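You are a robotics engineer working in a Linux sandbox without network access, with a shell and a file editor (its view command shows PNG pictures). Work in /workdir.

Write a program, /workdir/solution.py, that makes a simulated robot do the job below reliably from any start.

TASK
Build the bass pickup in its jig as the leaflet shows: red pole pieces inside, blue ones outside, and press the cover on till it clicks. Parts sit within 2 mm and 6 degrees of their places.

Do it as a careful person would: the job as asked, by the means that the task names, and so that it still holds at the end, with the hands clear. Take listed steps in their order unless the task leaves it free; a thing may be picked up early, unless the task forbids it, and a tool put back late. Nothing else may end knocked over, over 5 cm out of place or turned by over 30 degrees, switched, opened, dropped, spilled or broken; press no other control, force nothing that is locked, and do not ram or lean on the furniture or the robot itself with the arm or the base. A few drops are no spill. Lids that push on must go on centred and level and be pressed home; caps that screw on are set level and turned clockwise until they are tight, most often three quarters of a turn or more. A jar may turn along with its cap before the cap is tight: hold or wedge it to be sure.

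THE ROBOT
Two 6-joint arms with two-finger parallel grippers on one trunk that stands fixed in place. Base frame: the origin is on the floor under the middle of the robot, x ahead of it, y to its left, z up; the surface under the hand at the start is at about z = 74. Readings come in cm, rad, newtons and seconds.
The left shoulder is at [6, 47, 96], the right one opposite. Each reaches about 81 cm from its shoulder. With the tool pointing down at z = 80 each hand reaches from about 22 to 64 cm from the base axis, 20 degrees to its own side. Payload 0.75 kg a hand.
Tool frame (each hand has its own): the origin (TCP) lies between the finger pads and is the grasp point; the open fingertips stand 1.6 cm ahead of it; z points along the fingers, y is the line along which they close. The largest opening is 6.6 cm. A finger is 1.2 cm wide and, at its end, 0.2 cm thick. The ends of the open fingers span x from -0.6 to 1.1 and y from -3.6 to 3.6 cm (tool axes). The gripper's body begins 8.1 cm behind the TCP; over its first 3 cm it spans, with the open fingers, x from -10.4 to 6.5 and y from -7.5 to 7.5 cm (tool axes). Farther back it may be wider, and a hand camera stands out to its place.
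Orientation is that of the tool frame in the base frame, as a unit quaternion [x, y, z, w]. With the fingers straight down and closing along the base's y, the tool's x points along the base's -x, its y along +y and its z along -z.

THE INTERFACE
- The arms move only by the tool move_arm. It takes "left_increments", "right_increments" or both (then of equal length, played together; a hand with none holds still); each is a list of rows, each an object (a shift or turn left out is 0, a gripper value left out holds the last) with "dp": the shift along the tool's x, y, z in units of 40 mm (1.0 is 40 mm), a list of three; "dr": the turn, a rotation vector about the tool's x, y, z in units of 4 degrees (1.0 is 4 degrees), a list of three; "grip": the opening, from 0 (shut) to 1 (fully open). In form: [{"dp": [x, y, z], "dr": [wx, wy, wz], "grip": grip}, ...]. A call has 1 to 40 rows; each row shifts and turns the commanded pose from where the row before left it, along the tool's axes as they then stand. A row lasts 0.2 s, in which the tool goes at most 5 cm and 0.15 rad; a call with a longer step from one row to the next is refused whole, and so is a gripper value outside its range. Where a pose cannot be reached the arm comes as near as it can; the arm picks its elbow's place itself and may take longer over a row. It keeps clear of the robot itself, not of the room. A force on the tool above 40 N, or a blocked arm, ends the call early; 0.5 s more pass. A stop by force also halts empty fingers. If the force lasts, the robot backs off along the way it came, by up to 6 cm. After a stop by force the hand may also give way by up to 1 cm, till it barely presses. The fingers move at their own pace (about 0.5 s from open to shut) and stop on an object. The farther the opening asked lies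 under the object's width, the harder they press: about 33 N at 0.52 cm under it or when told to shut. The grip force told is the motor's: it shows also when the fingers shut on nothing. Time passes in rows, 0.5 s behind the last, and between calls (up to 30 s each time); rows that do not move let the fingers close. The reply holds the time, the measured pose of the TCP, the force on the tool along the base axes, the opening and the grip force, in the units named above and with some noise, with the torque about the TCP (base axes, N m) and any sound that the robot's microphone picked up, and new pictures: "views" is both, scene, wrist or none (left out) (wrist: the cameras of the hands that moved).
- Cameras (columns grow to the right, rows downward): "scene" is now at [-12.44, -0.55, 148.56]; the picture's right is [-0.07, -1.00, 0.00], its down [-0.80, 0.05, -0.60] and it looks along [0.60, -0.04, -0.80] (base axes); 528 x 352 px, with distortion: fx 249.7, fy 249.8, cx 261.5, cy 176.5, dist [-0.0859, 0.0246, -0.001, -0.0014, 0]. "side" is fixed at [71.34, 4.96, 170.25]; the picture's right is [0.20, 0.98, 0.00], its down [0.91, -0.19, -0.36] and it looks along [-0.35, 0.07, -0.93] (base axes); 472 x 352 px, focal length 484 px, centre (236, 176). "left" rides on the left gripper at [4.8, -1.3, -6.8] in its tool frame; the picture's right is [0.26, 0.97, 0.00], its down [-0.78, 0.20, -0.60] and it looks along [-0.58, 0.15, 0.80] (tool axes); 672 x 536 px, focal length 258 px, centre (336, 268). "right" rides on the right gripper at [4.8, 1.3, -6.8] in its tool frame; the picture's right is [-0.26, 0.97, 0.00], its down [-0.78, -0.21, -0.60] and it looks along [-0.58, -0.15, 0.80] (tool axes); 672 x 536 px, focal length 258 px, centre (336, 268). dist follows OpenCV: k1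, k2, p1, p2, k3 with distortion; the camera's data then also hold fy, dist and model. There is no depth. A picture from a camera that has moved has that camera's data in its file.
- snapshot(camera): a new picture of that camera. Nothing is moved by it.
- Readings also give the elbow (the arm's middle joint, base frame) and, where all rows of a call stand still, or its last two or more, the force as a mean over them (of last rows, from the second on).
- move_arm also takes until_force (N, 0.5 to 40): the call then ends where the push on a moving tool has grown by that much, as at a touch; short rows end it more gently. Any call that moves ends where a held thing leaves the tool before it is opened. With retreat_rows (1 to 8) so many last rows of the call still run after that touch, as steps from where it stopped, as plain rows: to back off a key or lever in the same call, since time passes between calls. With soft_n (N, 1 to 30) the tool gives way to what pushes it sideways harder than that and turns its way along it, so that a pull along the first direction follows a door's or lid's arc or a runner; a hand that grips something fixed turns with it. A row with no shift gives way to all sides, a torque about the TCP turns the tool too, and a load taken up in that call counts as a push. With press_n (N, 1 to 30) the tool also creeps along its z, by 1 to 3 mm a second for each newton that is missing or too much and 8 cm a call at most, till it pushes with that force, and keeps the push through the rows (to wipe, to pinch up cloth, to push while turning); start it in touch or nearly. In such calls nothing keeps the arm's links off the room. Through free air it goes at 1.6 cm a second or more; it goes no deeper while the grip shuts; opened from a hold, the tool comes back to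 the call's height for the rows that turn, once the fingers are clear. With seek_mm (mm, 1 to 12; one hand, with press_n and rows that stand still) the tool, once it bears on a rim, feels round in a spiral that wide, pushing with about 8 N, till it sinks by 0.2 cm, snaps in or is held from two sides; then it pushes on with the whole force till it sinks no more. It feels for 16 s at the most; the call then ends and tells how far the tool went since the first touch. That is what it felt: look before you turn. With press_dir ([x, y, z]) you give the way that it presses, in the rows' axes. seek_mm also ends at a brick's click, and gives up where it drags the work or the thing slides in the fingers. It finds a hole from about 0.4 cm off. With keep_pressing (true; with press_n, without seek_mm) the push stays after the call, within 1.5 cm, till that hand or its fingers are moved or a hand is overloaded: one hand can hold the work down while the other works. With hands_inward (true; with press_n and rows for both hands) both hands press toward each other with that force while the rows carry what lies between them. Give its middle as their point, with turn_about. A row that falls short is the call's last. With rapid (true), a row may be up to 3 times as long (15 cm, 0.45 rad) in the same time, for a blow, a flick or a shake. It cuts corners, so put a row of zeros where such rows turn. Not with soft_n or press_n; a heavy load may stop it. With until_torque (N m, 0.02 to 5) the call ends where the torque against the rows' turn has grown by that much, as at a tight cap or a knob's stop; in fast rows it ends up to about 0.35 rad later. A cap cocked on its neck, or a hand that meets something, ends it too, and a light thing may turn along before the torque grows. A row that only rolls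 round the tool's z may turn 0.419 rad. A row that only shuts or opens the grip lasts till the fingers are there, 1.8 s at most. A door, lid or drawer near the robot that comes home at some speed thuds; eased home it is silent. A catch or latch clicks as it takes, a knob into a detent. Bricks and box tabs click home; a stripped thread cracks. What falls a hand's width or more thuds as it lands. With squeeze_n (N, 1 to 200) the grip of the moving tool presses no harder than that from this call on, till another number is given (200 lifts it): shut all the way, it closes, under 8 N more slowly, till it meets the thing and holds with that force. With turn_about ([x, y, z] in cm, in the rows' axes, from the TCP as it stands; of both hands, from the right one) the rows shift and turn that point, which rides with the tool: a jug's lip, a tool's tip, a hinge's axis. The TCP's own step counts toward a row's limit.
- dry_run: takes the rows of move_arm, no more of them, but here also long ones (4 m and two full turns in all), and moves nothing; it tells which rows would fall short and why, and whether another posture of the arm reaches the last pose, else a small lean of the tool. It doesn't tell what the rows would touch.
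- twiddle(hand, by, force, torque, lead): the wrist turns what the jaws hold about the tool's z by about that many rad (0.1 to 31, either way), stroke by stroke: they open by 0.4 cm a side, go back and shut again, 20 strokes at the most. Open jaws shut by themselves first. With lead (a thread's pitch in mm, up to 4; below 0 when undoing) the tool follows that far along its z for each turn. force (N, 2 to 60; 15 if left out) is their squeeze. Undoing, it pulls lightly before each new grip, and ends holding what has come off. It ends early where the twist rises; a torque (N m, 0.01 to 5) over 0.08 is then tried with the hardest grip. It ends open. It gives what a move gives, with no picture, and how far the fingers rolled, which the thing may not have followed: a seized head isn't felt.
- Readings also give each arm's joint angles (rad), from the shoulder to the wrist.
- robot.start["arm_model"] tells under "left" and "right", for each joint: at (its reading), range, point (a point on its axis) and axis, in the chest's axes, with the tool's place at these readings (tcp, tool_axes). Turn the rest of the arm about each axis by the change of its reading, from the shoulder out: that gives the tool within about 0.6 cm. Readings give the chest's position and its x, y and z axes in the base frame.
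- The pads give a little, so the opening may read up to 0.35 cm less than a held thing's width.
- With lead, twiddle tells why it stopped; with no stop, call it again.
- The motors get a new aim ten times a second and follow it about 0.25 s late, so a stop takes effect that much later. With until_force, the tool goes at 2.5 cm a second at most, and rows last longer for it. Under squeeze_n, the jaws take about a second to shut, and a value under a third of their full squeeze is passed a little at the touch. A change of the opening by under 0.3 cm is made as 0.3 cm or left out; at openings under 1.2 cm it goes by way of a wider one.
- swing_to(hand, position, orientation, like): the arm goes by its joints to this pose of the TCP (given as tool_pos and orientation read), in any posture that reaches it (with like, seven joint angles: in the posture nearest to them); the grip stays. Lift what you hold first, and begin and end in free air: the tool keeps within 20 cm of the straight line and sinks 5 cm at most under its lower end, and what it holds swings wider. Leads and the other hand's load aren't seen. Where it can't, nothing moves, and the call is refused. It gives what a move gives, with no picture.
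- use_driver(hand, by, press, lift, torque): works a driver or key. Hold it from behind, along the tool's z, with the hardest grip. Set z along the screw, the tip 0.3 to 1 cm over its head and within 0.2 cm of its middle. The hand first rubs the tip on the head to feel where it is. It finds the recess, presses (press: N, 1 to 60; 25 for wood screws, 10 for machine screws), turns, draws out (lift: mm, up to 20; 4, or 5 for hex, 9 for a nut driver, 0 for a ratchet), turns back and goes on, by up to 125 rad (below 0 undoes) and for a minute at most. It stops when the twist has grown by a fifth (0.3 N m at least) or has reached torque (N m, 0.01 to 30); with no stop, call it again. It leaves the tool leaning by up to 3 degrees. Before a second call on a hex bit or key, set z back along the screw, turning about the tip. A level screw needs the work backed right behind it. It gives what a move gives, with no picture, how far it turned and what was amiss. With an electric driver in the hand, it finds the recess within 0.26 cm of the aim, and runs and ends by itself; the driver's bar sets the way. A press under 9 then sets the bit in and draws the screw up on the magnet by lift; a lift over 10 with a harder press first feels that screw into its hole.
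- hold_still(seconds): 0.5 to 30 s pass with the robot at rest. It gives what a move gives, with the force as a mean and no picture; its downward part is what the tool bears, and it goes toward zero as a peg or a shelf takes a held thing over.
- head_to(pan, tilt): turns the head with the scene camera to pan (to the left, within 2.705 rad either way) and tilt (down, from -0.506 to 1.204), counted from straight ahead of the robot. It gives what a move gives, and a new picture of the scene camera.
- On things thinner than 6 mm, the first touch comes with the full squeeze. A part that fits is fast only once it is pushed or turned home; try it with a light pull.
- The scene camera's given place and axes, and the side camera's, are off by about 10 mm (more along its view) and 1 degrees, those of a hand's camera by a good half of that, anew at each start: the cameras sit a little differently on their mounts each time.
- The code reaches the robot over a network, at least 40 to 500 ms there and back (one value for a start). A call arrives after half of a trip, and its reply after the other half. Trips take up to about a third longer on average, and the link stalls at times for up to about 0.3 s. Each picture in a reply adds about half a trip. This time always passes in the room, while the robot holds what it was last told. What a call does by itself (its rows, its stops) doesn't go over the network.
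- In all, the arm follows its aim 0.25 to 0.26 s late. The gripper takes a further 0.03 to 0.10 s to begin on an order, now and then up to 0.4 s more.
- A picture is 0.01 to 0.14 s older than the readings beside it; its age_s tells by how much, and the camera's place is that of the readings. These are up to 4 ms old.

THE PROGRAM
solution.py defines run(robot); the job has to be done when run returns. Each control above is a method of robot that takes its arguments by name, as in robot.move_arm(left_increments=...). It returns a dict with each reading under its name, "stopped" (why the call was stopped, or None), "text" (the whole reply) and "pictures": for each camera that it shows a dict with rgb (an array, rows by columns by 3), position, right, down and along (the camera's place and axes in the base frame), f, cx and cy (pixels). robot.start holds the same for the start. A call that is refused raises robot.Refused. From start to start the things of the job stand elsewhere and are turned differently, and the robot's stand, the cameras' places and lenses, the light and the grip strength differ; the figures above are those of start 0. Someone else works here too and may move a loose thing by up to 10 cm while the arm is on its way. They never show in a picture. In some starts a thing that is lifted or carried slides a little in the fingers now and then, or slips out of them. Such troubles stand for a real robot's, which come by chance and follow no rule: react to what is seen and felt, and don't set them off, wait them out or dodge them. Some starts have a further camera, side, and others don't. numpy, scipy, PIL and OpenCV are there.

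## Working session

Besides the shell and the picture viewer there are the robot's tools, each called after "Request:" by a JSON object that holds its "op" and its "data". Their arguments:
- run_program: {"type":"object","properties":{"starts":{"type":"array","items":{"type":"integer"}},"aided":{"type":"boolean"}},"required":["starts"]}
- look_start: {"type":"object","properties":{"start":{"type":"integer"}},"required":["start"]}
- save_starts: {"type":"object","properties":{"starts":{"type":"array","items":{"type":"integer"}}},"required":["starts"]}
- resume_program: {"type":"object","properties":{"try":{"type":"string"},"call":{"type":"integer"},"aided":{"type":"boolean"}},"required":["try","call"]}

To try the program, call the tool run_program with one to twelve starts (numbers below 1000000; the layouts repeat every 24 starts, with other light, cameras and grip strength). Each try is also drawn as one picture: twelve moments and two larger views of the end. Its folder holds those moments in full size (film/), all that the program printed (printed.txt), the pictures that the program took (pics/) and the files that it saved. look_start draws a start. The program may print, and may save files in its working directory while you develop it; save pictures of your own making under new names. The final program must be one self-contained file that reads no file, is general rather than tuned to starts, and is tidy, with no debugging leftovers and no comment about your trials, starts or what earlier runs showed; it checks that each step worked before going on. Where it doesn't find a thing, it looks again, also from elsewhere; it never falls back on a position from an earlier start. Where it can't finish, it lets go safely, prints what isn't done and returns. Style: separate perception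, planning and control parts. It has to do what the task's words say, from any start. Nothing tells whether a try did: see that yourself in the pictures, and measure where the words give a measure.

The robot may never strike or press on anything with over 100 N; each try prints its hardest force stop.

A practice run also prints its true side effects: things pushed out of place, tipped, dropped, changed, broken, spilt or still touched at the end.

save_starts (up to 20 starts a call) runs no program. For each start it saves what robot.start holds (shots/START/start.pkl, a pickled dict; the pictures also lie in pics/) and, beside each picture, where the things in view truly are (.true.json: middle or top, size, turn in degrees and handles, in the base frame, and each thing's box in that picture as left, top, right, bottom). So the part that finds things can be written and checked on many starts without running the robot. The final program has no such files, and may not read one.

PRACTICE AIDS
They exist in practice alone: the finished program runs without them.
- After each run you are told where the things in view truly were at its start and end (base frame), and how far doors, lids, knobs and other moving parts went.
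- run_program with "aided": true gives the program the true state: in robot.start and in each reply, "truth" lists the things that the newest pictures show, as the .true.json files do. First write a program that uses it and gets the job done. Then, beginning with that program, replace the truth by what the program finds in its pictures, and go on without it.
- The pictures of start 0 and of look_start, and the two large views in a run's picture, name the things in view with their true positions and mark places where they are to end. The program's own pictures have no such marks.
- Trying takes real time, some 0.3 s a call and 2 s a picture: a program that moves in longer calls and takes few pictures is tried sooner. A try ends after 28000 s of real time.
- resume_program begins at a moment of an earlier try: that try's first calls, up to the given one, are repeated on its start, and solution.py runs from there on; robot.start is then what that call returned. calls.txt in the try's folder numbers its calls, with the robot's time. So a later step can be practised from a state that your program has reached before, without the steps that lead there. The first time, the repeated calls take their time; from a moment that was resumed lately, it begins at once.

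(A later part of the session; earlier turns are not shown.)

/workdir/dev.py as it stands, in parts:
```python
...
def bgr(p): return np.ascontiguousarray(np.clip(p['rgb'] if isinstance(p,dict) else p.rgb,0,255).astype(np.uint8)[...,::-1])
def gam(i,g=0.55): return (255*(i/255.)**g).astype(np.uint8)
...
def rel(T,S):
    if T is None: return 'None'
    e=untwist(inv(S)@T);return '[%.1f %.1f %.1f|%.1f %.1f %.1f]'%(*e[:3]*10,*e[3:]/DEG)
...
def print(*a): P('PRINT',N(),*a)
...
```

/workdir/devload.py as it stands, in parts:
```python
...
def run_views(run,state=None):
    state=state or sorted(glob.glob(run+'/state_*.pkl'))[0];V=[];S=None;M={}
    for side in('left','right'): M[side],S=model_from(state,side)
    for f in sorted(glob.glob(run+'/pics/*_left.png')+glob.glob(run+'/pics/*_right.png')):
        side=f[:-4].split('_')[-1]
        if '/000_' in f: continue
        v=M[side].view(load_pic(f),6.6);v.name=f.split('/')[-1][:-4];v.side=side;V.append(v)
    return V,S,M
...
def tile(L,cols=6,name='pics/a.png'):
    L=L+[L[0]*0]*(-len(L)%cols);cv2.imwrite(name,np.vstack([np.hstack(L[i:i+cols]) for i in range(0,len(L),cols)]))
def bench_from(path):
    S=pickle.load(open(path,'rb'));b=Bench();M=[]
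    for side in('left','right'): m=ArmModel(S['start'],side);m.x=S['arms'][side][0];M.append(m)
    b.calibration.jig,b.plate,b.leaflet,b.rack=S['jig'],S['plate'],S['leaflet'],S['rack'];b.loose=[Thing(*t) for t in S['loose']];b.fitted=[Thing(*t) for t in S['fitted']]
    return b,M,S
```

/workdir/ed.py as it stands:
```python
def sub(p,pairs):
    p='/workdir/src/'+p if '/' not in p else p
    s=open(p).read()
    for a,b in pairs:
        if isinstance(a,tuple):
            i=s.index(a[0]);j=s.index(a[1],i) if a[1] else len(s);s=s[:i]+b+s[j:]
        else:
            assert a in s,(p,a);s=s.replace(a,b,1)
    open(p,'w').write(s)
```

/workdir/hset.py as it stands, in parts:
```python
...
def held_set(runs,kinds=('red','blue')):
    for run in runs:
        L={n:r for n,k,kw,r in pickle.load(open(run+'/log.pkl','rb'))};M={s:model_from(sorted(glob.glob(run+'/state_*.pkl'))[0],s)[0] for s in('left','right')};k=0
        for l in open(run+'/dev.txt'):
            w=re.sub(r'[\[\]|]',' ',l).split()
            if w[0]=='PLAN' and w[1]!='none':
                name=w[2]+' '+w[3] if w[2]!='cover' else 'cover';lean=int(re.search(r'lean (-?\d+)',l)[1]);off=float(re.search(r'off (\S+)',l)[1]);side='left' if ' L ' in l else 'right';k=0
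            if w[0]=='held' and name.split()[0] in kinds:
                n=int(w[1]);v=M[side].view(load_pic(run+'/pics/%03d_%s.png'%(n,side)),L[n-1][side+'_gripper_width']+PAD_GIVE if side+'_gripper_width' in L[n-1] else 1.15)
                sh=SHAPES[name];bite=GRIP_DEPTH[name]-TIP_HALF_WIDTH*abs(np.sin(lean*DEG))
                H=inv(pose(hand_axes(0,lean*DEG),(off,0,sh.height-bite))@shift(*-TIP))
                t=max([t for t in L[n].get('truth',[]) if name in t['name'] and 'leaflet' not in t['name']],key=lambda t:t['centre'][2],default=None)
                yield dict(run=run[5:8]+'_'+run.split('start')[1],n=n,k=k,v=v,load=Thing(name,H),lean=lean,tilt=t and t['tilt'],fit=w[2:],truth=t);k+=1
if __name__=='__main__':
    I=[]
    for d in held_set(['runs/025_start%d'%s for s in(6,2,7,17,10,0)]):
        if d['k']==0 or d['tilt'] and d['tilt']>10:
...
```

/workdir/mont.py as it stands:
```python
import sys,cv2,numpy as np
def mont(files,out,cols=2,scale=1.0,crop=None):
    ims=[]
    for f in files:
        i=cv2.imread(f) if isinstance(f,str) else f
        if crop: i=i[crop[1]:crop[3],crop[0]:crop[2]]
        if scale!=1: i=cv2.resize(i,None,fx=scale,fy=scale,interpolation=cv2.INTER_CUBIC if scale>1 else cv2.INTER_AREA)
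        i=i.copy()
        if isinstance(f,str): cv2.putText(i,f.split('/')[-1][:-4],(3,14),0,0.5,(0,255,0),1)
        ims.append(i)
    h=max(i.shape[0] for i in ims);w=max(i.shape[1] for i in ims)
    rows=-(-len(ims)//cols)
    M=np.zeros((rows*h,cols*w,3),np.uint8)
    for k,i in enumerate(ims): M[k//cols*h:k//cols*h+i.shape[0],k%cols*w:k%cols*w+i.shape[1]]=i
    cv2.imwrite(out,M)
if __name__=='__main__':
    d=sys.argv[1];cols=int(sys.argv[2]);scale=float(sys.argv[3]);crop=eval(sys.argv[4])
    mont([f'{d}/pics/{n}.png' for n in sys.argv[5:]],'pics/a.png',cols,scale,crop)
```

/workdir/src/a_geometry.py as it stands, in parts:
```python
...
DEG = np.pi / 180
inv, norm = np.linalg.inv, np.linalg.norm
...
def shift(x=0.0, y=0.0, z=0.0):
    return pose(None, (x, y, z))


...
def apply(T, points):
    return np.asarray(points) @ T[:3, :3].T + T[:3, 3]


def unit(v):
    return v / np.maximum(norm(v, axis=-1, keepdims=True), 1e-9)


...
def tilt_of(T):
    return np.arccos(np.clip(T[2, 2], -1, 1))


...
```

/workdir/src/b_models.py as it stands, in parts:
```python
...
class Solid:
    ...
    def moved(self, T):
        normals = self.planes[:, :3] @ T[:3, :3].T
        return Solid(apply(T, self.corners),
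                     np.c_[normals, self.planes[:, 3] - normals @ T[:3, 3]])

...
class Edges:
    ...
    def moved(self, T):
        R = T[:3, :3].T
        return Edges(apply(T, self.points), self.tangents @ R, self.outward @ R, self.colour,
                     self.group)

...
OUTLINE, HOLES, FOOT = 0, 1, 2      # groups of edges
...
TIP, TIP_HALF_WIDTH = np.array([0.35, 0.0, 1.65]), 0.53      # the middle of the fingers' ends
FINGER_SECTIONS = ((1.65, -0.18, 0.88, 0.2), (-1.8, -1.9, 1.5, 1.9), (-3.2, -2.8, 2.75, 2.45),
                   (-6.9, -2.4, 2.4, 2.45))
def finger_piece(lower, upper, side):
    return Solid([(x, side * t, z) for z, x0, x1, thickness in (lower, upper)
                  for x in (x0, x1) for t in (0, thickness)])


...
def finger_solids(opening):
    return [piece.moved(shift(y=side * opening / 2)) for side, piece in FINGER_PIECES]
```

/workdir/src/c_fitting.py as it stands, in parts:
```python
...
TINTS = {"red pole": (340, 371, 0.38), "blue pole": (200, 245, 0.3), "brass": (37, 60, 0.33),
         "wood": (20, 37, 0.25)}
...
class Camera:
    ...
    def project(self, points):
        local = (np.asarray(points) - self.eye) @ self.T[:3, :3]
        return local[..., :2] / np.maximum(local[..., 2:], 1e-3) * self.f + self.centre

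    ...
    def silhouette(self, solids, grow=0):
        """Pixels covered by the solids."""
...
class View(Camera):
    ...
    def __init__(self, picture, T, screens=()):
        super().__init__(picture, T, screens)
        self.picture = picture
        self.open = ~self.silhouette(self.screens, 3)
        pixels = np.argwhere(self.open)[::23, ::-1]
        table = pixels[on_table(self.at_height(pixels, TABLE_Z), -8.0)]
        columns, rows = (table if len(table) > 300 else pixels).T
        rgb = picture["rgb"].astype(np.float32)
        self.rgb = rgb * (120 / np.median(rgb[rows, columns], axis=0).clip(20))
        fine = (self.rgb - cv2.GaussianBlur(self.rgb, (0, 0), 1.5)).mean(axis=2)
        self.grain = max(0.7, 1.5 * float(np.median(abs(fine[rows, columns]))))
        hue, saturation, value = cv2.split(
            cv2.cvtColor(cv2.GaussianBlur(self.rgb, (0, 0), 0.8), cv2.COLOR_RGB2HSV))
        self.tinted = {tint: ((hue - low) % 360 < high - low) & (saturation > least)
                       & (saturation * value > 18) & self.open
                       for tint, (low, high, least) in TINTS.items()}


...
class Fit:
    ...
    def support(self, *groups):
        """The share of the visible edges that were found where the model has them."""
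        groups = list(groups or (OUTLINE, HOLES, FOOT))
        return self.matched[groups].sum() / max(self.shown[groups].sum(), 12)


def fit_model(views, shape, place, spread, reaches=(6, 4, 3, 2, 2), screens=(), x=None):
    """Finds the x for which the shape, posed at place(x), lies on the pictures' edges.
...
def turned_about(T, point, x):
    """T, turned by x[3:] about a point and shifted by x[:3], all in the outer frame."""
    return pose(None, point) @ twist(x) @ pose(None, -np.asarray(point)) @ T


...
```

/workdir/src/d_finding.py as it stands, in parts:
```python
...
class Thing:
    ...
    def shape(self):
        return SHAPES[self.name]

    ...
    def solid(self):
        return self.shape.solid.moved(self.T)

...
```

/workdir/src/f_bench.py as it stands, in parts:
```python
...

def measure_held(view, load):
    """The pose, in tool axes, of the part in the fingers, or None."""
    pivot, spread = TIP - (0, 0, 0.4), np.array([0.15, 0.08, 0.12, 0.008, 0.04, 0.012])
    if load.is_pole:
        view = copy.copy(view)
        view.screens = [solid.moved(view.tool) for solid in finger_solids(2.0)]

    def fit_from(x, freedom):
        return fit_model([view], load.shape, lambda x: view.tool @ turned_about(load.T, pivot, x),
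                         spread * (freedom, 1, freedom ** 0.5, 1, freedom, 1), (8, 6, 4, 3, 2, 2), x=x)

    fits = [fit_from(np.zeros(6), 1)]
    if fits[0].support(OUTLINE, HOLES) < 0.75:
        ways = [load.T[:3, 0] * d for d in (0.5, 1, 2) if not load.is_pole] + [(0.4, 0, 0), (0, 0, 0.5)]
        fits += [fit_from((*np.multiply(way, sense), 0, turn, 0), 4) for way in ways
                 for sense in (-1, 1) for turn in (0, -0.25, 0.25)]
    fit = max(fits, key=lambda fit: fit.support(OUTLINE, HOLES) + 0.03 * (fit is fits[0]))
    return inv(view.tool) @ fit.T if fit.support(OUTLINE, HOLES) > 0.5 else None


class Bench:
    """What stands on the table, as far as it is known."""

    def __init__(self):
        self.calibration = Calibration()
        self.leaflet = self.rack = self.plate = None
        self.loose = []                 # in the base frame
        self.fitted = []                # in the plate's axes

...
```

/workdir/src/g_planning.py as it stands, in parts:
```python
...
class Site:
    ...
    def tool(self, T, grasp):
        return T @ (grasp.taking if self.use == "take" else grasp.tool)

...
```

View /workdir/pics/a.png

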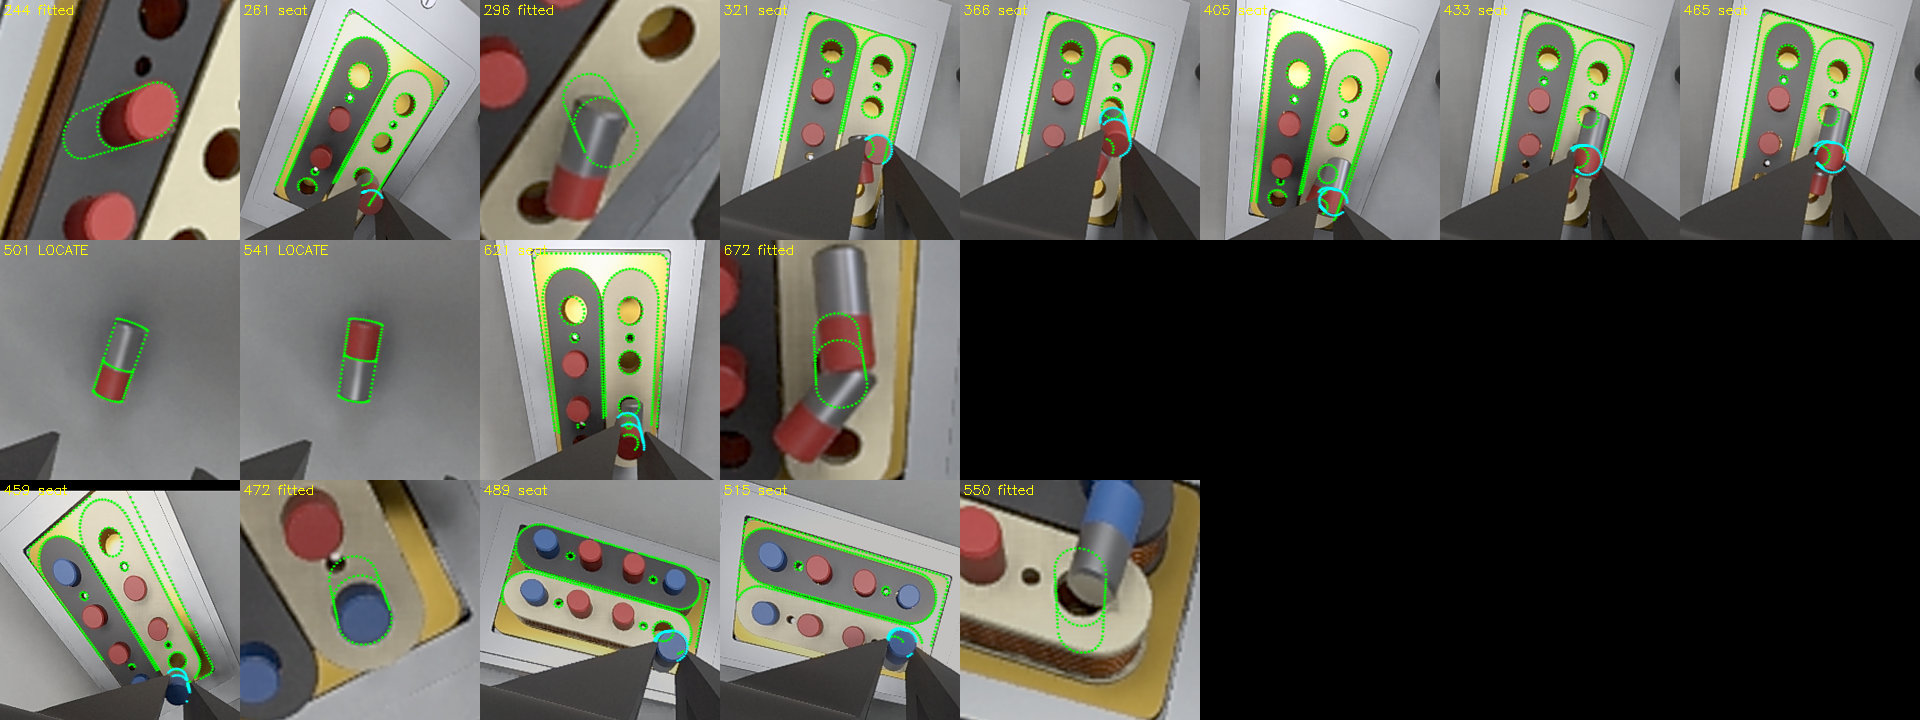

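```bash
cd /workdir && ls runs/025_start6/pics/*.png | xargs -n1 basename | sed 's/_left.png/L/;s/_right.png/R/' | tr '\n' ' ' | cut -c1-900; echo; python3 - <<'E'
import pickle
L=pickle.load(open('/workdir/runs/025_start6/log.pkl','rb'));print([n for n,k,kw,r in L if k=='snapshot'][:75])
E
cat runs/025_start6/pics/080_left.json | cut -c1-400; ls runs/025_start6 | head -40 | tr '\n' ' '
```

```text
000L 000R 000_scene.png 000_side.png 004L 007L 011L 014L 018L 021L 024L 027L 030L 033L 038R 042R 045R 048R 050R 053R 056R 059R 062R 064R 067R 070R 074R 076R 080L 084L 086L 088L 105L 124L 128R 130R 151R 167L 170L 172L 174L 190L 212L 214L 216L 227L 250L 253L 255L 268L 284L 286L 288L 302L 339L 342L 344L 346L 365L 412L 452L 481L 514L 539L 542L 551L 553L 555L 575L 577L 579L 592L 596R 598R 614R 616R 618R 656L 658L 675L 727L 730L 733L 735L 738L 740L 743L 745L 747L 750L 752L 754L 757L 761L 763L 765L 767L 769L 772L 775R 778R 780R 782R 784R 786R 788R 790R 793R 795R 797R 799R 801R 803R 805R 807R 809R 811R 813R 815R 817R 819R 821R 823R 825R 827R 829R 831R 833R 835R 837R 839R 841R 843R 845R 847R 849R 851R 853R 855R 857R 860R 862R 864R 866R 868R 870R 872R 874R 876R 

[3, 5, 8, 10, 13, 15, 17, 19, 21, 23, 26, 29, 31, 33, 35, 37, 39, 41, 43, 45, 47, 49, 52, 54, 57, 60, 62, 64, 79, 96, 99, 101, 120, 135, 137, 139, 141, 155, 176, 178, 180, 190, 212, 214, 216, 229, 244, 246, 248, 261, 296, 299, 301, 303, 321, 366, 405, 433, 465, 490, 492, 501, 503, 505, 524, 526, 528, 541, 544, 546, 562, 564, 566, 603, 605]
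{"position": [36.54, 41.75, 97.01], "right": [0.6913, -0.7164, 0.0942], "down": [-0.7072, -0.644, 0.2919], "along": [-0.1484, -0.2684, -0.9518], "f": 258.5, "cx": 336.0, "cy": 268.0, "age_s": 0.026}
calls.txt dev.txt film film.png log.pkl pics printed.txt sheet.png solution.py state_132.pkl state_135.pkl state_176.pkl state_212.pkl state_244.pkl state_296.pkl state_488.pkl state_501.pkl state_524.pkl state_541.pkl state_562.pkl state_60.pkl state_672.pkl state_682.pkl state_721.pkl state_753.pkl state_785.pkl state_96.pkl 
```

```bash
cd /workdir && cat >> devload.py <<'E'
def pic_files(run,L=None):
    L=L or pickle.load(open(run+'/log.pkl','rb'))
    F=sorted([f for f in glob.glob(run+'/pics/*.png') if '/000_' not in f],key=lambda f:int(f.split('/')[-1].split('_')[0]))
    return dict(zip([n for n,k,kw,r in L if k=='snapshot'],F))
E
sed -i "s#load_pic(run+'/pics/%03d_%s.png'%(n,side))#load_pic(F[n])#; s#k=0\$#k=0#; s#        for l in open(run+'/dev.txt'):#        F=pic_files(run)\n        for l in open(run+'/dev.txt'):#" hset.py && python3 hset.py
```

```text
(no output)
```

View /workdir/pics/a.png

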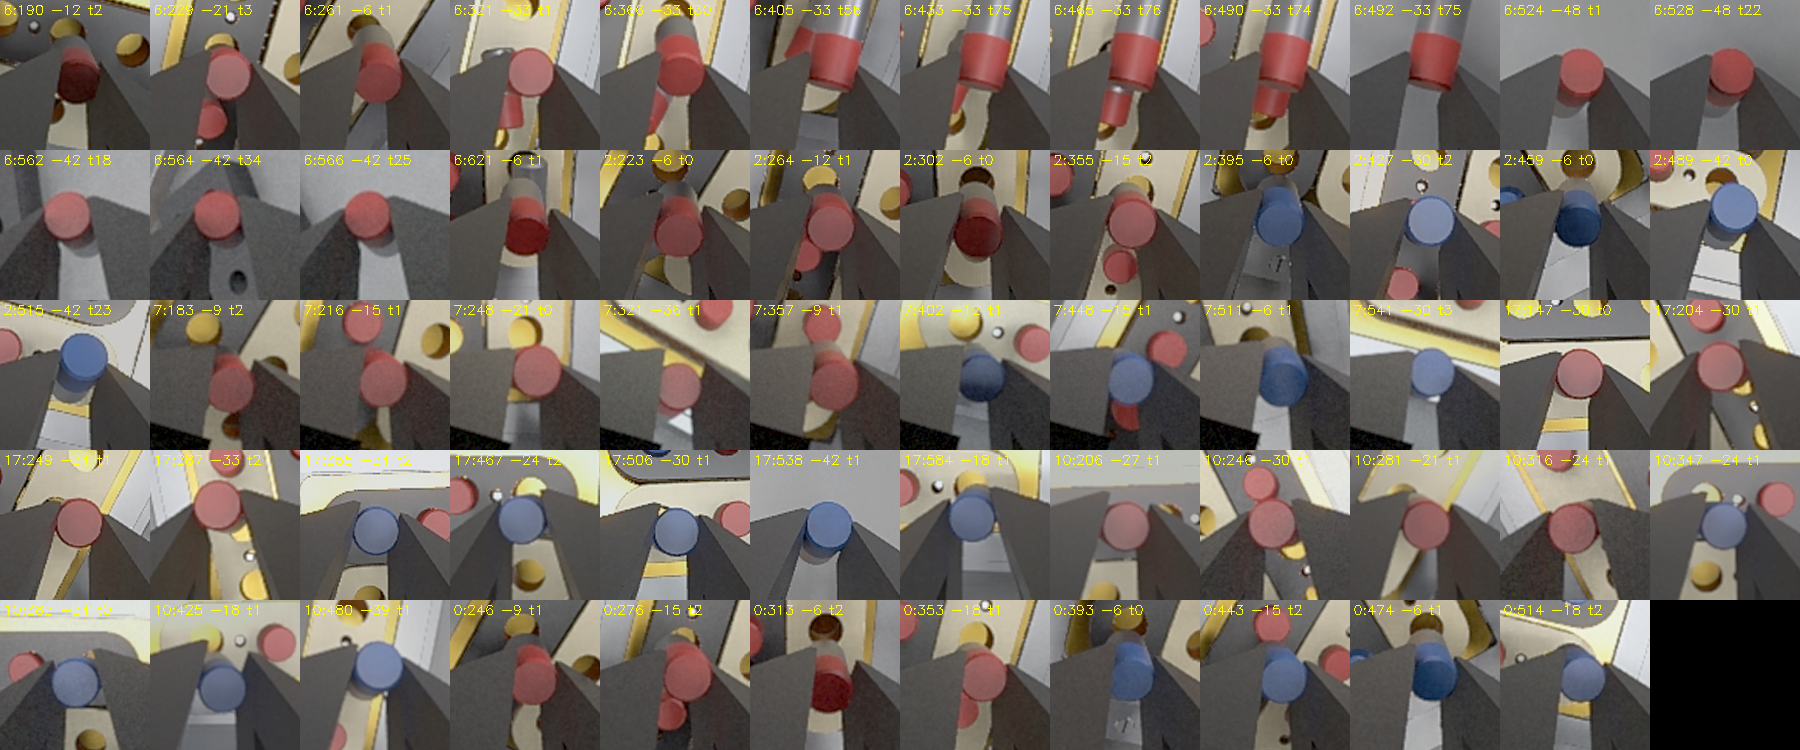

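```bash
cd /workdir && python3 - <<'E'
from ed import sub
sub('c_fitting.py',[("""        self.tinted = {tint: ((hue - low) % 360 < high - low) & (saturation > least)
                       & (saturation * value > 18) & self.open
                       for tint, (low, high, least) in TINTS.items()}""","""        self.tinted = {tint: ((hue - low) % 360 < high - low) & (saturation > least)
                       & (saturation * value > 18) for tint, (low, high, least) in TINTS.items()}""")])
s=open('hset.py').read()
s=s.replace("                yield dict(","                st=max([f for f in glob.glob(run+'/state_*.pkl') if int(f.split('_')[-1][:-4])<n],key=lambda f:int(f.split('_')[-1][:-4]));b=bench_from(st)[0]\n                yield dict(bench=b,")
open('hset.py','w').write(s)
E
cat > an2.py <<'E'
from hset import *
D=list(held_set(['runs/025_start%d'%s for s in(6,2,7,17,10,0)]))
I=[]
for d in D:
    if (d['run'][4:],d['n']) in {('6',190),('6',261),('6',366),('6',405),('6',524),('6',562),('2',489),('2',427),('2',459),('7',321),('7',541),('7',183),('7',402),('10',206),('10',382),('10',425),('0',313),('0',353),('17',147),('17',355),('6',321),('2',302),('7',511),('10',347)}:
        v=d['v'];nm=d['load'].name;c=v.project(apply(v.tool@d['load'].T,(0,0,1.6))).astype(int);sl=np.s_[c[1]-36:c[1]+36,c[0]-36:c[0]+36]
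        rgb=cv2.GaussianBlur(v.rgb,(0,0),.7)[sl];ch=rgb@np.array(d['load'].shape.colour,np.float32)/(rgb.max(2)+15)
        up=lambda a:cv2.resize(np.clip(a,0,255).astype(np.uint8),(144,144),interpolation=cv2.INTER_NEAREST)
        a=up(gam(bgr(v)[sl]));m=up(np.dstack([v.tinted[nm][sl]*255]*3));k=up(np.dstack([ch*600]*3));cv2.putText(a,'%s:%d'%(d['run'][4:],d['n']),(2,12),0,.45,(0,255,255))
        I.append(np.vstack([a,m,k]))
tile(I,12)
E
python3 an2.py
```

```text
(no output)
```

View /workdir/pics/a.png

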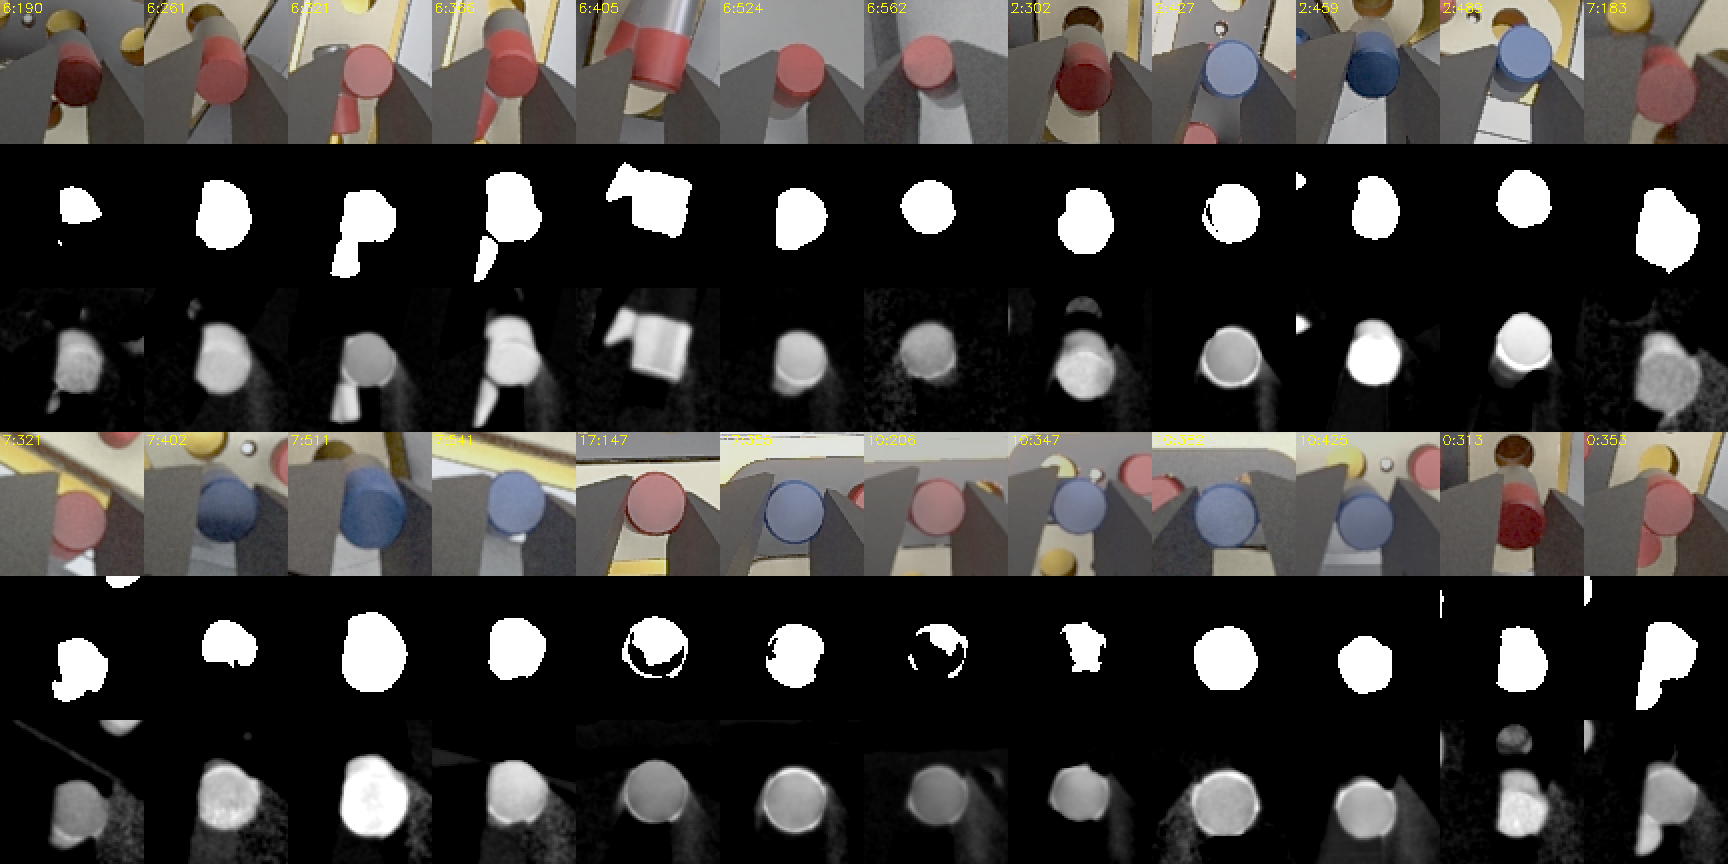

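```bash
cd /workdir && cat > e1.py <<'E'
from ed import sub
sub('f_bench.py',[(("def measure_held(view, load):","class Bench:"),'''def slid(load, x):
    """The pose of a held part that has shifted and turned by x between the pads."""
    return turned_about(load.T, TIP - (0, 0, 0.4), x)


def fit_held(view, load, x=(0,) * 6, freedom=1):
    spread = (0.15 * freedom, 0.08, 0.12 * freedom ** 0.5, 0.008, 0.04 * freedom, 0.012)
    return fit_model([view], load.shape, lambda x: view.tool @ slid(load, x), spread,
                     (8, 6, 4, 3, 2, 2), x=x)


def measure_held_slab(view, load):
    fits = [fit_held(view, load)]
    if fits[0].support(OUTLINE, HOLES) < 0.75:
        ways = [load.T[:3, 0] * d for d in (0.5, 1, 2)] + [(0.4, 0, 0), (0, 0, 0.5)]
        fits += [fit_held(view, load, (*np.multiply(way, sense), 0, turn, 0), 4) for way in ways
                 for sense in (-1, 1) for turn in (0, -0.25, 0.25)]
    fit = max(fits, key=lambda fit: fit.support(OUTLINE, HOLES) + 0.03 * (fit is fits[0]))
    return inv(view.tool) @ fit.T if fit.support(OUTLINE, HOLES) > 0.5 else None


def paint_judge(view, pole, ignored):
    """A function that tells, from 0 to 1, how well a pose of a pole explains its colour."""
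    corner = np.rint(view.project(pole.middle)).astype(int) - 60
    window = np.s_[corner[1]:corner[1] + 120, corner[0]:corner[0] + 120]
    rgb = cv2.GaussianBlur(view.rgb[window], (0, 0), 0.8)
    colour = rgb @ np.float32(pole.shape.colour) / (rgb.max(axis=2) + 15)
    heeded = ~view.silhouette(ignored, 1)[window]
    level = max(np.quantile(colour[38:82, 38:82], 0.85), 0.12)
    painted = np.clip(colour / level * 4 - 1.4, 0, 1) * heeded

    def judge(T):
        pixels = view.project(apply(T, pole.shape.paint.corners)) - corner
        inside = cv2.fillConvexPoly(np.zeros((120, 120), np.uint8),
                                    cv2.convexHull(np.rint(16 * pixels).astype(np.int32)), 1, shift=4)
        inside = (inside > 0) & heeded
        both = painted[inside].sum()
        return both / max(inside.sum() + painted[near].sum() - both, 1)

    near = np.hypot(*np.mgrid[-60:60, -60:60]) < 36
    return judge


def measure_held_pole(view, load, others):
    """Seen end on, a pole's edges say little of its tilt; the patch of its colour says more."""
    eye = apply(inv(view.tool), view.eye)
    near_finger = [solid.moved(view.tool) for solid in finger_solids(load.shape.width)
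                   if solid.corners[:, 1].mean() * eye[1] > 0]
    judge = paint_judge(view, load.moved(view.tool), near_finger + others)
    view = copy.copy(view)
    view.screens = [solid.moved(view.tool) for solid in finger_solids(2.0)]
    held = inv(view.tool) @ fit_held(view, load).T
    along = unit((load.middle - eye) * (1, 0, 1))
    across, side = np.cross((0, 1, 0), along), (held - load.T)[1, 3] * np.array([0, 1, 0])
    moves = [np.r_[a * across + b * along + side, 0, turn * DEG, 0]
             for a in np.arange(-0.96, 1, 0.08) for b in np.arange(-0.6, 1, 0.3)
             for turn in (*range(-30, 31, 5), *range(40, 91, 10), *range(-90, -39, 10))]

    def worth(x):
        return judge(view.tool @ slid(load, x)) - 0.06 * norm(x[:3]) - 0.08 * abs(x[4]) ** 0.5

    best = max(moves, key=worth)
    measure_held_pole.dbg = judge(view.tool @ held), worth(best), judge(view.tool @ slid(load, best)), best
    if worth(best) > judge(view.tool @ held) + 0.03:
        held = inv(view.tool) @ fit_held(view, Thing(load.name, slid(load, best)), freedom=0.5).T
    return held if judge(view.tool @ held) > 0.55 else None


''')])
E
python3 e1.py; cat > an2.py <<'E'
from hset import *
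D=list(held_set(['runs/025_start%d'%s for s in(6,2,7,17,10,0)]))
for d in D:
    b=d['bench'];v=d['v'];ld=d['load'];t=time.time()
    others=[p.shape.paint.moved(p.T) for p in [p.moved(b.plate) for p in b.fitted] if p.name==ld.name]+[p.solid for p in b.loose if p.name==ld.name and p.T[2,3]>76]
    h=measure_held_pole(v,ld,others);s0,w,s,x=measure_held_pole.dbg
    if s0<.8 or w>s0+.0 or d['tilt']>4: print(d['run'][4:],d['n'],d['lean'],'true',d['tilt'],'est',None if h is None else '%.0f'%(tilt_of(v.tool@h)/DEG),'s0 %.2f w %.2f s %.2f'%(s0,w,s),'x %.1f %.1f %.0f'%(x[0]*10,x[2]*10,x[4]/DEG),'*'*int(w>s0+.03))
    else: print('(%.2f %.2f)'%(s0,w),end='')
print(time.time()-t)
E
python3 an2.py
```

```text
(0.91 0.87)6 229 -21 true 3 est 1 s0 0.88 w 0.91 s 0.93 x 2.2 -2.2 0 
(0.95 0.94)6 321 -33 true 1 est 3 s0 0.87 w 0.87 s 0.89 x 1.5 -2.6 0 
6 366 -33 true 30 est 29 s0 0.71 w 0.83 s 0.90 x -0.8 3.0 30 *
6 405 -33 true 56 est 28 s0 0.69 w 0.70 s 0.72 x 2.8 1.6 0 
6 433 -33 true 75 est 11 s0 0.79 w 0.79 s 0.86 x 2.1 1.2 20 
6 465 -33 true 76 est 5 s0 0.75 w 0.75 s 0.83 x 5.0 -4.1 15 
6 490 -33 true 74 est 62 s0 0.77 w 0.82 s 0.91 x 0.7 0.4 70 *
6 492 -33 true 75 est 9 s0 0.80 w 0.80 s 0.86 x 2.1 1.2 20 
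(0.94 0.92)(0.94 0.91)6 528 -48 true 22 est 24 s0 0.90 w 0.91 s 0.94 x -0.7 -0.4 5 
6 562 -42 true 18 est 17 s0 0.90 w 0.90 s 0.95 x 0.7 0.4 15 
6 564 -42 true 34 est 33 s0 0.90 w 0.92 s 0.93 x 1.4 0.7 0 
6 566 -42 true 25 est 25 s0 0.93 w 0.93 s 0.94 x 0.7 0.4 0 
6 621 -6 true 1 est None s0 0.00 w 0.37 s 0.41 x -0.0 -0.0 -10 *
2 223 -6 true 0 est 1 s0 0.73 w 0.78 s 0.80 x 1.3 -2.7 0 *
2 264 -12 true 1 est 1 s0 0.84 w 0.85 s 0.90 x 2.8 -2.0 -5 
2 302 -6 true 0 est 1 s0 0.84 w 0.85 s 0.88 x -0.0 -0.0 -5 
2 355 -15 true 2 est 1 s0 0.88 w 0.90 s 0.92 x 2.8 -2.0 0 
(0.85 0.85)2 427 -30 true 2 est 1 s0 0.84 w 0.86 s 0.88 x 2.0 -2.4 0 
2 459 -6 true 0 est 1 s0 0.83 w 0.84 s 0.86 x -0.6 3.0 0 
(0.93 0.90)2 515 -42 true 23 est 23 s0 0.43 w 0.92 s 0.95 x 1.6 4.1 0 *
7 183 -9 true 2 est None s0 0.00 w -0.00 s 0.00 x -0.0 -0.0 0 
7 216 -15 true 1 est None s0 0.00 w -0.01 s 0.00 x -0.0 -0.0 0 
7 248 -21 true 0 est None s0 0.00 w -0.01 s 0.00 x -0.0 -0.0 0 
7 274 -21 true 2 est None s0 0.00 w -0.01 s 0.00 x -0.0 -0.0 0 
7 321 -36 true 1 est None s0 0.00 w -0.00 s 0.00 x -0.0 -0.0 0 
7 323 -36 true 1 est None s0 0.00 w -0.00 s 0.00 x -0.0 -0.0 0 
7 326 -36 true 1 est None s0 0.00 w -0.00 s 0.00 x -0.0 -0.0 0 
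7 357 -9 true 1 est None s0 0.00 w -0.01 s 0.00 x -0.0 -0.0 0 
7 402 -12 true 1 est None s0 0.00 w -0.00 s 0.00 x -0.0 -0.0 0 
7 448 -15 true 1 est None s0 0.00 w -0.00 s 0.00 x -0.0 -0.0 0 
7 474 -15 true 1 est None s0 0.00 w -0.00 s 0.00 x -0.0 -0.0 0 
7 511 -6 true 1 est None s0 0.00 w -0.01 s 0.00 x -0.0 -0.0 0 
7 541 -30 true 3 est None s0 0.00 w -0.00 s 0.00 x -0.0 -0.0 0 
(0.88 0.88)17 204 -30 true 1 est 1 s0 0.82 w 0.86 s 0.90 x 4.2 -4.6 0 *
17 249 -24 true 1 est 1 s0 0.88 w 0.88 s 0.89 x 0.7 0.4 0 
17 287 -33 true 2 est 5 s0 0.83 w 0.84 s 0.91 x 2.8 1.5 15 
17 323 -33 true 0 est 1 s0 0.81 w 0.84 s 0.87 x 2.1 4.5 0 *
17 355 -24 true 2 est 2 s0 0.87 w 0.91 s 0.92 x 0.6 -3.0 0 *
17 382 -24 true 4 est 4 s0 0.79 w 0.80 s 0.81 x -0.7 -0.4 0 
17 415 -24 true 3 est 5 s0 0.81 w 0.83 s 0.84 x -0.7 -0.4 0 
(0.93 0.91)17 506 -30 true 1 est 2 s0 0.76 w 0.81 s 0.83 x -0.1 -3.4 0 *
(0.94 0.90)17 584 -18 true 1 est 1 s0 0.92 w 0.95 s 0.96 x 1.4 0.8 0 *
10 206 -27 true 1 est 1 s0 0.73 w 0.79 s 0.82 x 2.7 -5.4 0 *
10 246 -30 true 1 est 0 s0 0.82 w 0.87 s 0.88 x 2.0 -2.3 0 *
10 281 -21 true 1 est 1 s0 0.83 w 0.85 s 0.87 x 1.4 -2.7 0 
(0.87 0.86)(0.87 0.87)10 382 -24 true 0 est 1 s0 0.80 w 0.80 s 0.88 x 1.2 -6.1 -20 
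10 425 -18 true 1 est 2 s0 0.47 w 0.80 s 0.84 x -0.8 -3.8 -5 *
(0.90 0.90)10 517 -39 true 1 est 1 s0 0.88 w 0.89 s 0.90 x 2.1 -2.3 0 
0 246 -9 true 1 est 1 s0 0.81 w 0.86 s 0.87 x 0.7 0.4 0 *
(0.92 0.92)0 313 -6 true 2 est None s0 0.45 w 0.44 s 0.45 x -1.4 -0.7 0 
(0.88 0.84)(0.90 0.88)(0.89 0.86)0 474 -6 true 1 est 1 s0 0.86 w 0.87 s 0.90 x -0.0 -0.0 5 
0 514 -18 true 2 est 0 s0 0.83 w 0.87 s 0.87 x -0.0 -0.0 0 *
0.24659371376037598
```

```bash
cd /workdir && cat > an3.py <<'E'
from hset import *
I=[]
for d in held_set(['runs/025_start%d'%s for s in(7,0,6)]):
    if d['n'] in(183,321,313,190,621,261):
        v=d['v'];eye=apply(inv(v.tool),v.eye);print(d['run'],eye)
        nf=[s.moved(v.tool) for s in finger_solids(.92) if s.corners[:,1].mean()*eye[1]>0]
        im=gam(bgr(v))
        for k,s in enumerate(nf):
            c,_=cv2.findContours(v.silhouette([s]).astype(np.uint8),0,1);cv2.drawContours(im,c,-1,[(0,255,0),(255,255,0),(0,0,255)][k])
        I.append(cv2.resize(im[200:420,230:450],(300,300)))
tile(I,6)
E
python3 an3.py
```

```text
025_7 [ 3.30 -1.27 -5.99]
025_7 [ 3.30 -1.27 -5.99]
025_0 [ 4.32 -1.51 -6.59]
025_6 [ 4.86 -1.50 -6.47]
025_6 [ 4.86 -1.50 -6.47]
025_6 [ 4.86 -1.50 -6.47]
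025_6 [ 4.86 -1.50 -6.47]
```

View /workdir/pics/a.png

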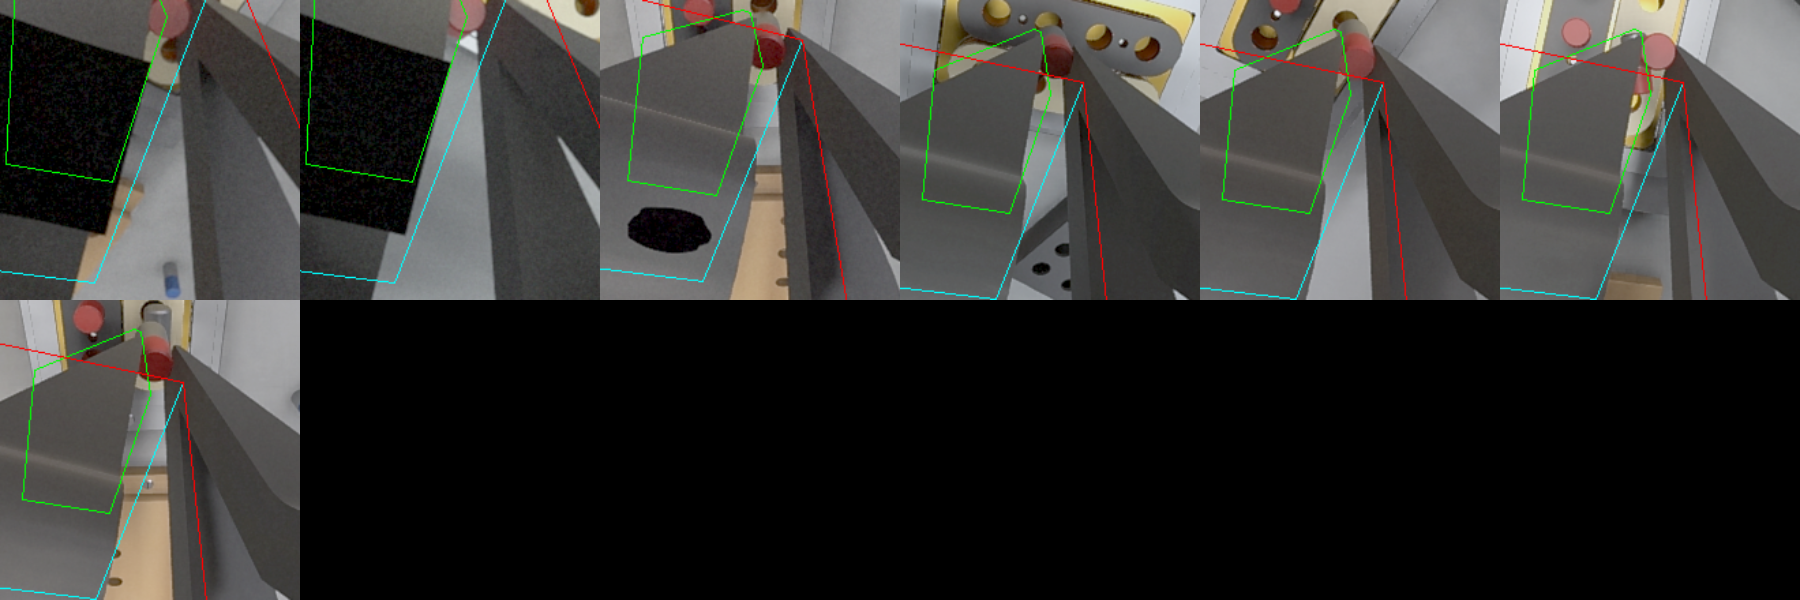

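```bash
cd /workdir && cat > e1.py <<'E'
from ed import sub
sub('f_bench.py',[(("def paint_judge(","class Bench:"),'''def paint_judge(view, pole, before, behind):
    """A function that tells, from 0 to 1, how well a pose of a pole explains its colour.

    The solids before it may hide it, those behind it have the same colour.
    """
    corner = np.rint(view.project(pole.middle)).astype(int) - 60
    window = np.s_[corner[1]:corner[1] + 120, corner[0]:corner[0] + 120]
    rgb = cv2.GaussianBlur(view.rgb[window], (0, 0), 0.8)
    colour = rgb @ np.float32(pole.shape.colour) / (rgb.max(axis=2) + 15)
    level = max(np.quantile(colour[38:82, 38:82], 0.85), 0.12)
    painted = np.clip(colour / level * 4 - 1.4, 0, 1)
    shown = ~view.silhouette(before)[window]
    own = shown & ~view.silhouette(behind, 2)[window] & (np.hypot(*np.mgrid[-60:60, -60:60]) < 36)

    def judge(T):
        pixels = np.rint(16 * (view.project(apply(T, pole.shape.paint.corners)) - corner))
        inside = cv2.fillConvexPoly(np.zeros((120, 120), np.uint8),
                                    cv2.convexHull(pixels.astype(np.int32)), 1, shift=4) > 0
        return painted[inside & shown].sum() / ((inside & shown).sum() + painted[own & ~inside].sum() + 1)

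    return judge


def measure_held_pole(view, load, others):
    """Seen end on, a pole's edges say little of its tilt; the patch of its colour says more."""
    eye = apply(inv(view.tool), view.eye)
    near_tip = finger_piece(*FINGER_SECTIONS[:2], -1 if eye[1] < 0 else 1).moved(
        view.tool @ shift(y=np.copysign(load.shape.radius, eye[1])))
    judge = paint_judge(view, load.moved(view.tool), [near_tip], others)
    view = copy.copy(view)
    view.screens = [near_tip.moved(shift(*view.tool[:3, 1] * np.copysign(0.1, eye[1])))]
    fit = fit_held(view, load)
    along = unit((load.middle - eye) * (1, 0, 1))
    across = np.cross((0, 1, 0), along)
    moves = [np.r_[a * across + b * along + (0, fit.x[1], 0), 0, turn * DEG, 0]
             for a in np.arange(-0.96, 1, 0.08) for b in np.arange(-0.6, 1, 0.3)
             for turn in (*range(-30, 31, 5), *range(40, 91, 10), *range(-90, -39, 10))]

    def worth(x):
        return judge(view.tool @ slid(load, x)) - 0.1 * norm(x[:3]) - 0.08 * abs(x[4]) ** 0.5

    best = max(moves, key=worth)
    measure_held_pole.dbg = judge(fit.T), worth(best), fit.support(OUTLINE), best, fit.x
    if worth(best) > judge(fit.T) + 0.06:
        fit = fit_held(view, Thing(load.name, slid(load, best)), freedom=1)
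    measure_held_pole.dbg += (judge(fit.T), fit.support(OUTLINE))
    return inv(view.tool) @ fit.T if judge(fit.T) > 0.6 else None


''')])
E
python3 e1.py; cat > an2.py <<'E'
from hset import *
D=list(held_set(['runs/025_start%d'%s for s in(6,2,7,17,10,0)]))
for d in D:
    b=d['bench'];v=d['v'];ld=d['load'];t=time.time()
    others=[p.shape.paint.moved(p.T) for p in [p.moved(b.plate) for p in b.fitted]+b.loose if p.name==ld.name and p.T[2,3]>75.5]
    h=measure_held_pole(v,ld,others);s0,w,e0,x,x0,s1,e1=measure_held_pole.dbg
    if s0<.76 or w>s0+.03 or d['tilt']>4 or e0<.6: print('\n'+d['run'][4:],d['n'],d['lean'],'true',d['tilt'],'est',None if h is None else '%.0f'%(tilt_of(v.tool@h)/DEG),'s0 %.2f e0 %.2f w %.2f'%(s0,e0,w),'x0 %.1f %.1f %.0f'%(x0[0]*10,x0[2]*10,x0[4]/DEG),'x %.1f %.1f %.0f'%(x[0]*10,x[2]*10,x[4]/DEG),'* %.2f %.2f %s'%(s1,e1,rel(h,ld.T)[:24]) if w>s0+.06 and h is not None else '',end=' ')
    else: print('(%.0f %.0f %d)'%(s0*100,e0*100,tilt_of(v.tool@h)/DEG-d['tilt']),end='')
E
python3 an2.py
```

```text
(88 83 0)
6 229 -21 true 3 est 1 s0 0.84 e0 0.86 w 0.87 x0 0.6 0.5 -1 x 2.2 -2.2 0  (94 93 0)(83 85 1)
6 366 -33 true 30 est 29 s0 0.71 e0 0.73 w 0.81 x0 -0.4 1.8 -0 x 0.7 0.4 30 * 0.92 0.99 mm [-9.95  0.22  2.69] d 
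6 405 -33 true 56 est 62 s0 0.65 e0 0.23 w 0.71 x0 2.1 1.0 -0 x 1.4 0.8 90 * 0.83 0.81 mm [-18.94   0.78  18.16 
6 433 -33 true 75 est 12 s0 0.79 e0 0.42 w 0.79 x0 3.1 0.5 -3 x 1.4 0.8 90  
6 465 -33 true 76 est 11 s0 0.70 e0 0.40 w 0.69 x0 3.1 0.5 -4 x 1.4 0.8 90  
6 490 -33 true 74 est 7 s0 0.76 e0 0.55 w 0.74 x0 3.4 0.6 3 x 1.4 0.8 90  
6 492 -33 true 75 est 12 s0 0.79 e0 0.55 w 0.82 x0 3.4 0.2 -3 x 1.4 0.8 90  (93 86 1)(93 81 0)
6 528 -48 true 22 est 24 s0 0.89 e0 0.99 w 0.88 x0 -0.5 -0.3 -2 x -0.7 -0.4 5  
6 562 -42 true 18 est 17 s0 0.87 e0 0.66 w 0.87 x0 0.8 0.5 -1 x 0.7 0.4 15  
6 564 -42 true 34 est 33 s0 0.88 e0 0.71 w 0.89 x0 0.7 1.2 2 x 1.4 0.7 0  
6 566 -42 true 25 est 26 s0 0.89 e0 0.53 w 0.89 x0 0.9 0.2 -1 x 0.7 0.4 15  (93 86 0)(89 86 0)(89 90 0)(93 99 0)(91 89 0)(92 91 1)(88 93 -1)(91 97 0)(84 84 0)
2 515 -42 true 23 est 20 s0 0.57 e0 0.53 w 0.82 x0 0.5 -0.0 -3 x 4.8 -4.4 5 * 0.88 0.65 mm [-1.00 -0.02  5.50] d (77 87 0)
7 216 -15 true 1 est 1 s0 0.73 e0 0.80 w 0.75 x0 0.2 -1.0 0 x 1.1 -2.8 0  (83 91 0)(83 85 0)
7 321 -36 true 1 est 3 s0 0.51 e0 0.18 w 0.67 x0 -0.2 -1.4 -3 x -4.1 1.6 0 * 0.67 0.88 mm [ 2.94  0.90 -3.93] d 
7 323 -36 true 1 est 4 s0 0.51 e0 0.22 w 0.66 x0 0.1 -1.5 -3 x -4.1 1.6 0 * 0.66 0.94 mm [ 2.87  0.98 -4.18] d (86 89 0)(85 93 0)(82 71 0)(88 88 0)(89 89 0)(93 91 0)(86 87 -1)(91 90 0)(81 98 0)(92 92 0)(88 88 0)(81 62 7)(92 86 2)(86 83 0)(87 92 0)(89 84 0)(89 85 1)(88 87 0)(87 79 0)
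10 206 -27 true 1 est 0 s0 0.73 e0 0.93 w 0.75 x0 0.2 -0.8 -1 x 2.7 -5.4 0  (83 87 0)(83 98 0)(82 96 0)(88 96 0)(86 81 1)
10 425 -18 true 1 est 1 s0 0.83 e0 0.89 w 0.86 x0 -2.0 -1.2 -1 x -0.8 -3.8 -5  (85 89 0)(84 91 0)(89 89 0)(86 79 -1)(85 92 0)(89 92 0)(92 94 0)(92 94 -1)(91 99 0)(88 93 -1)
```

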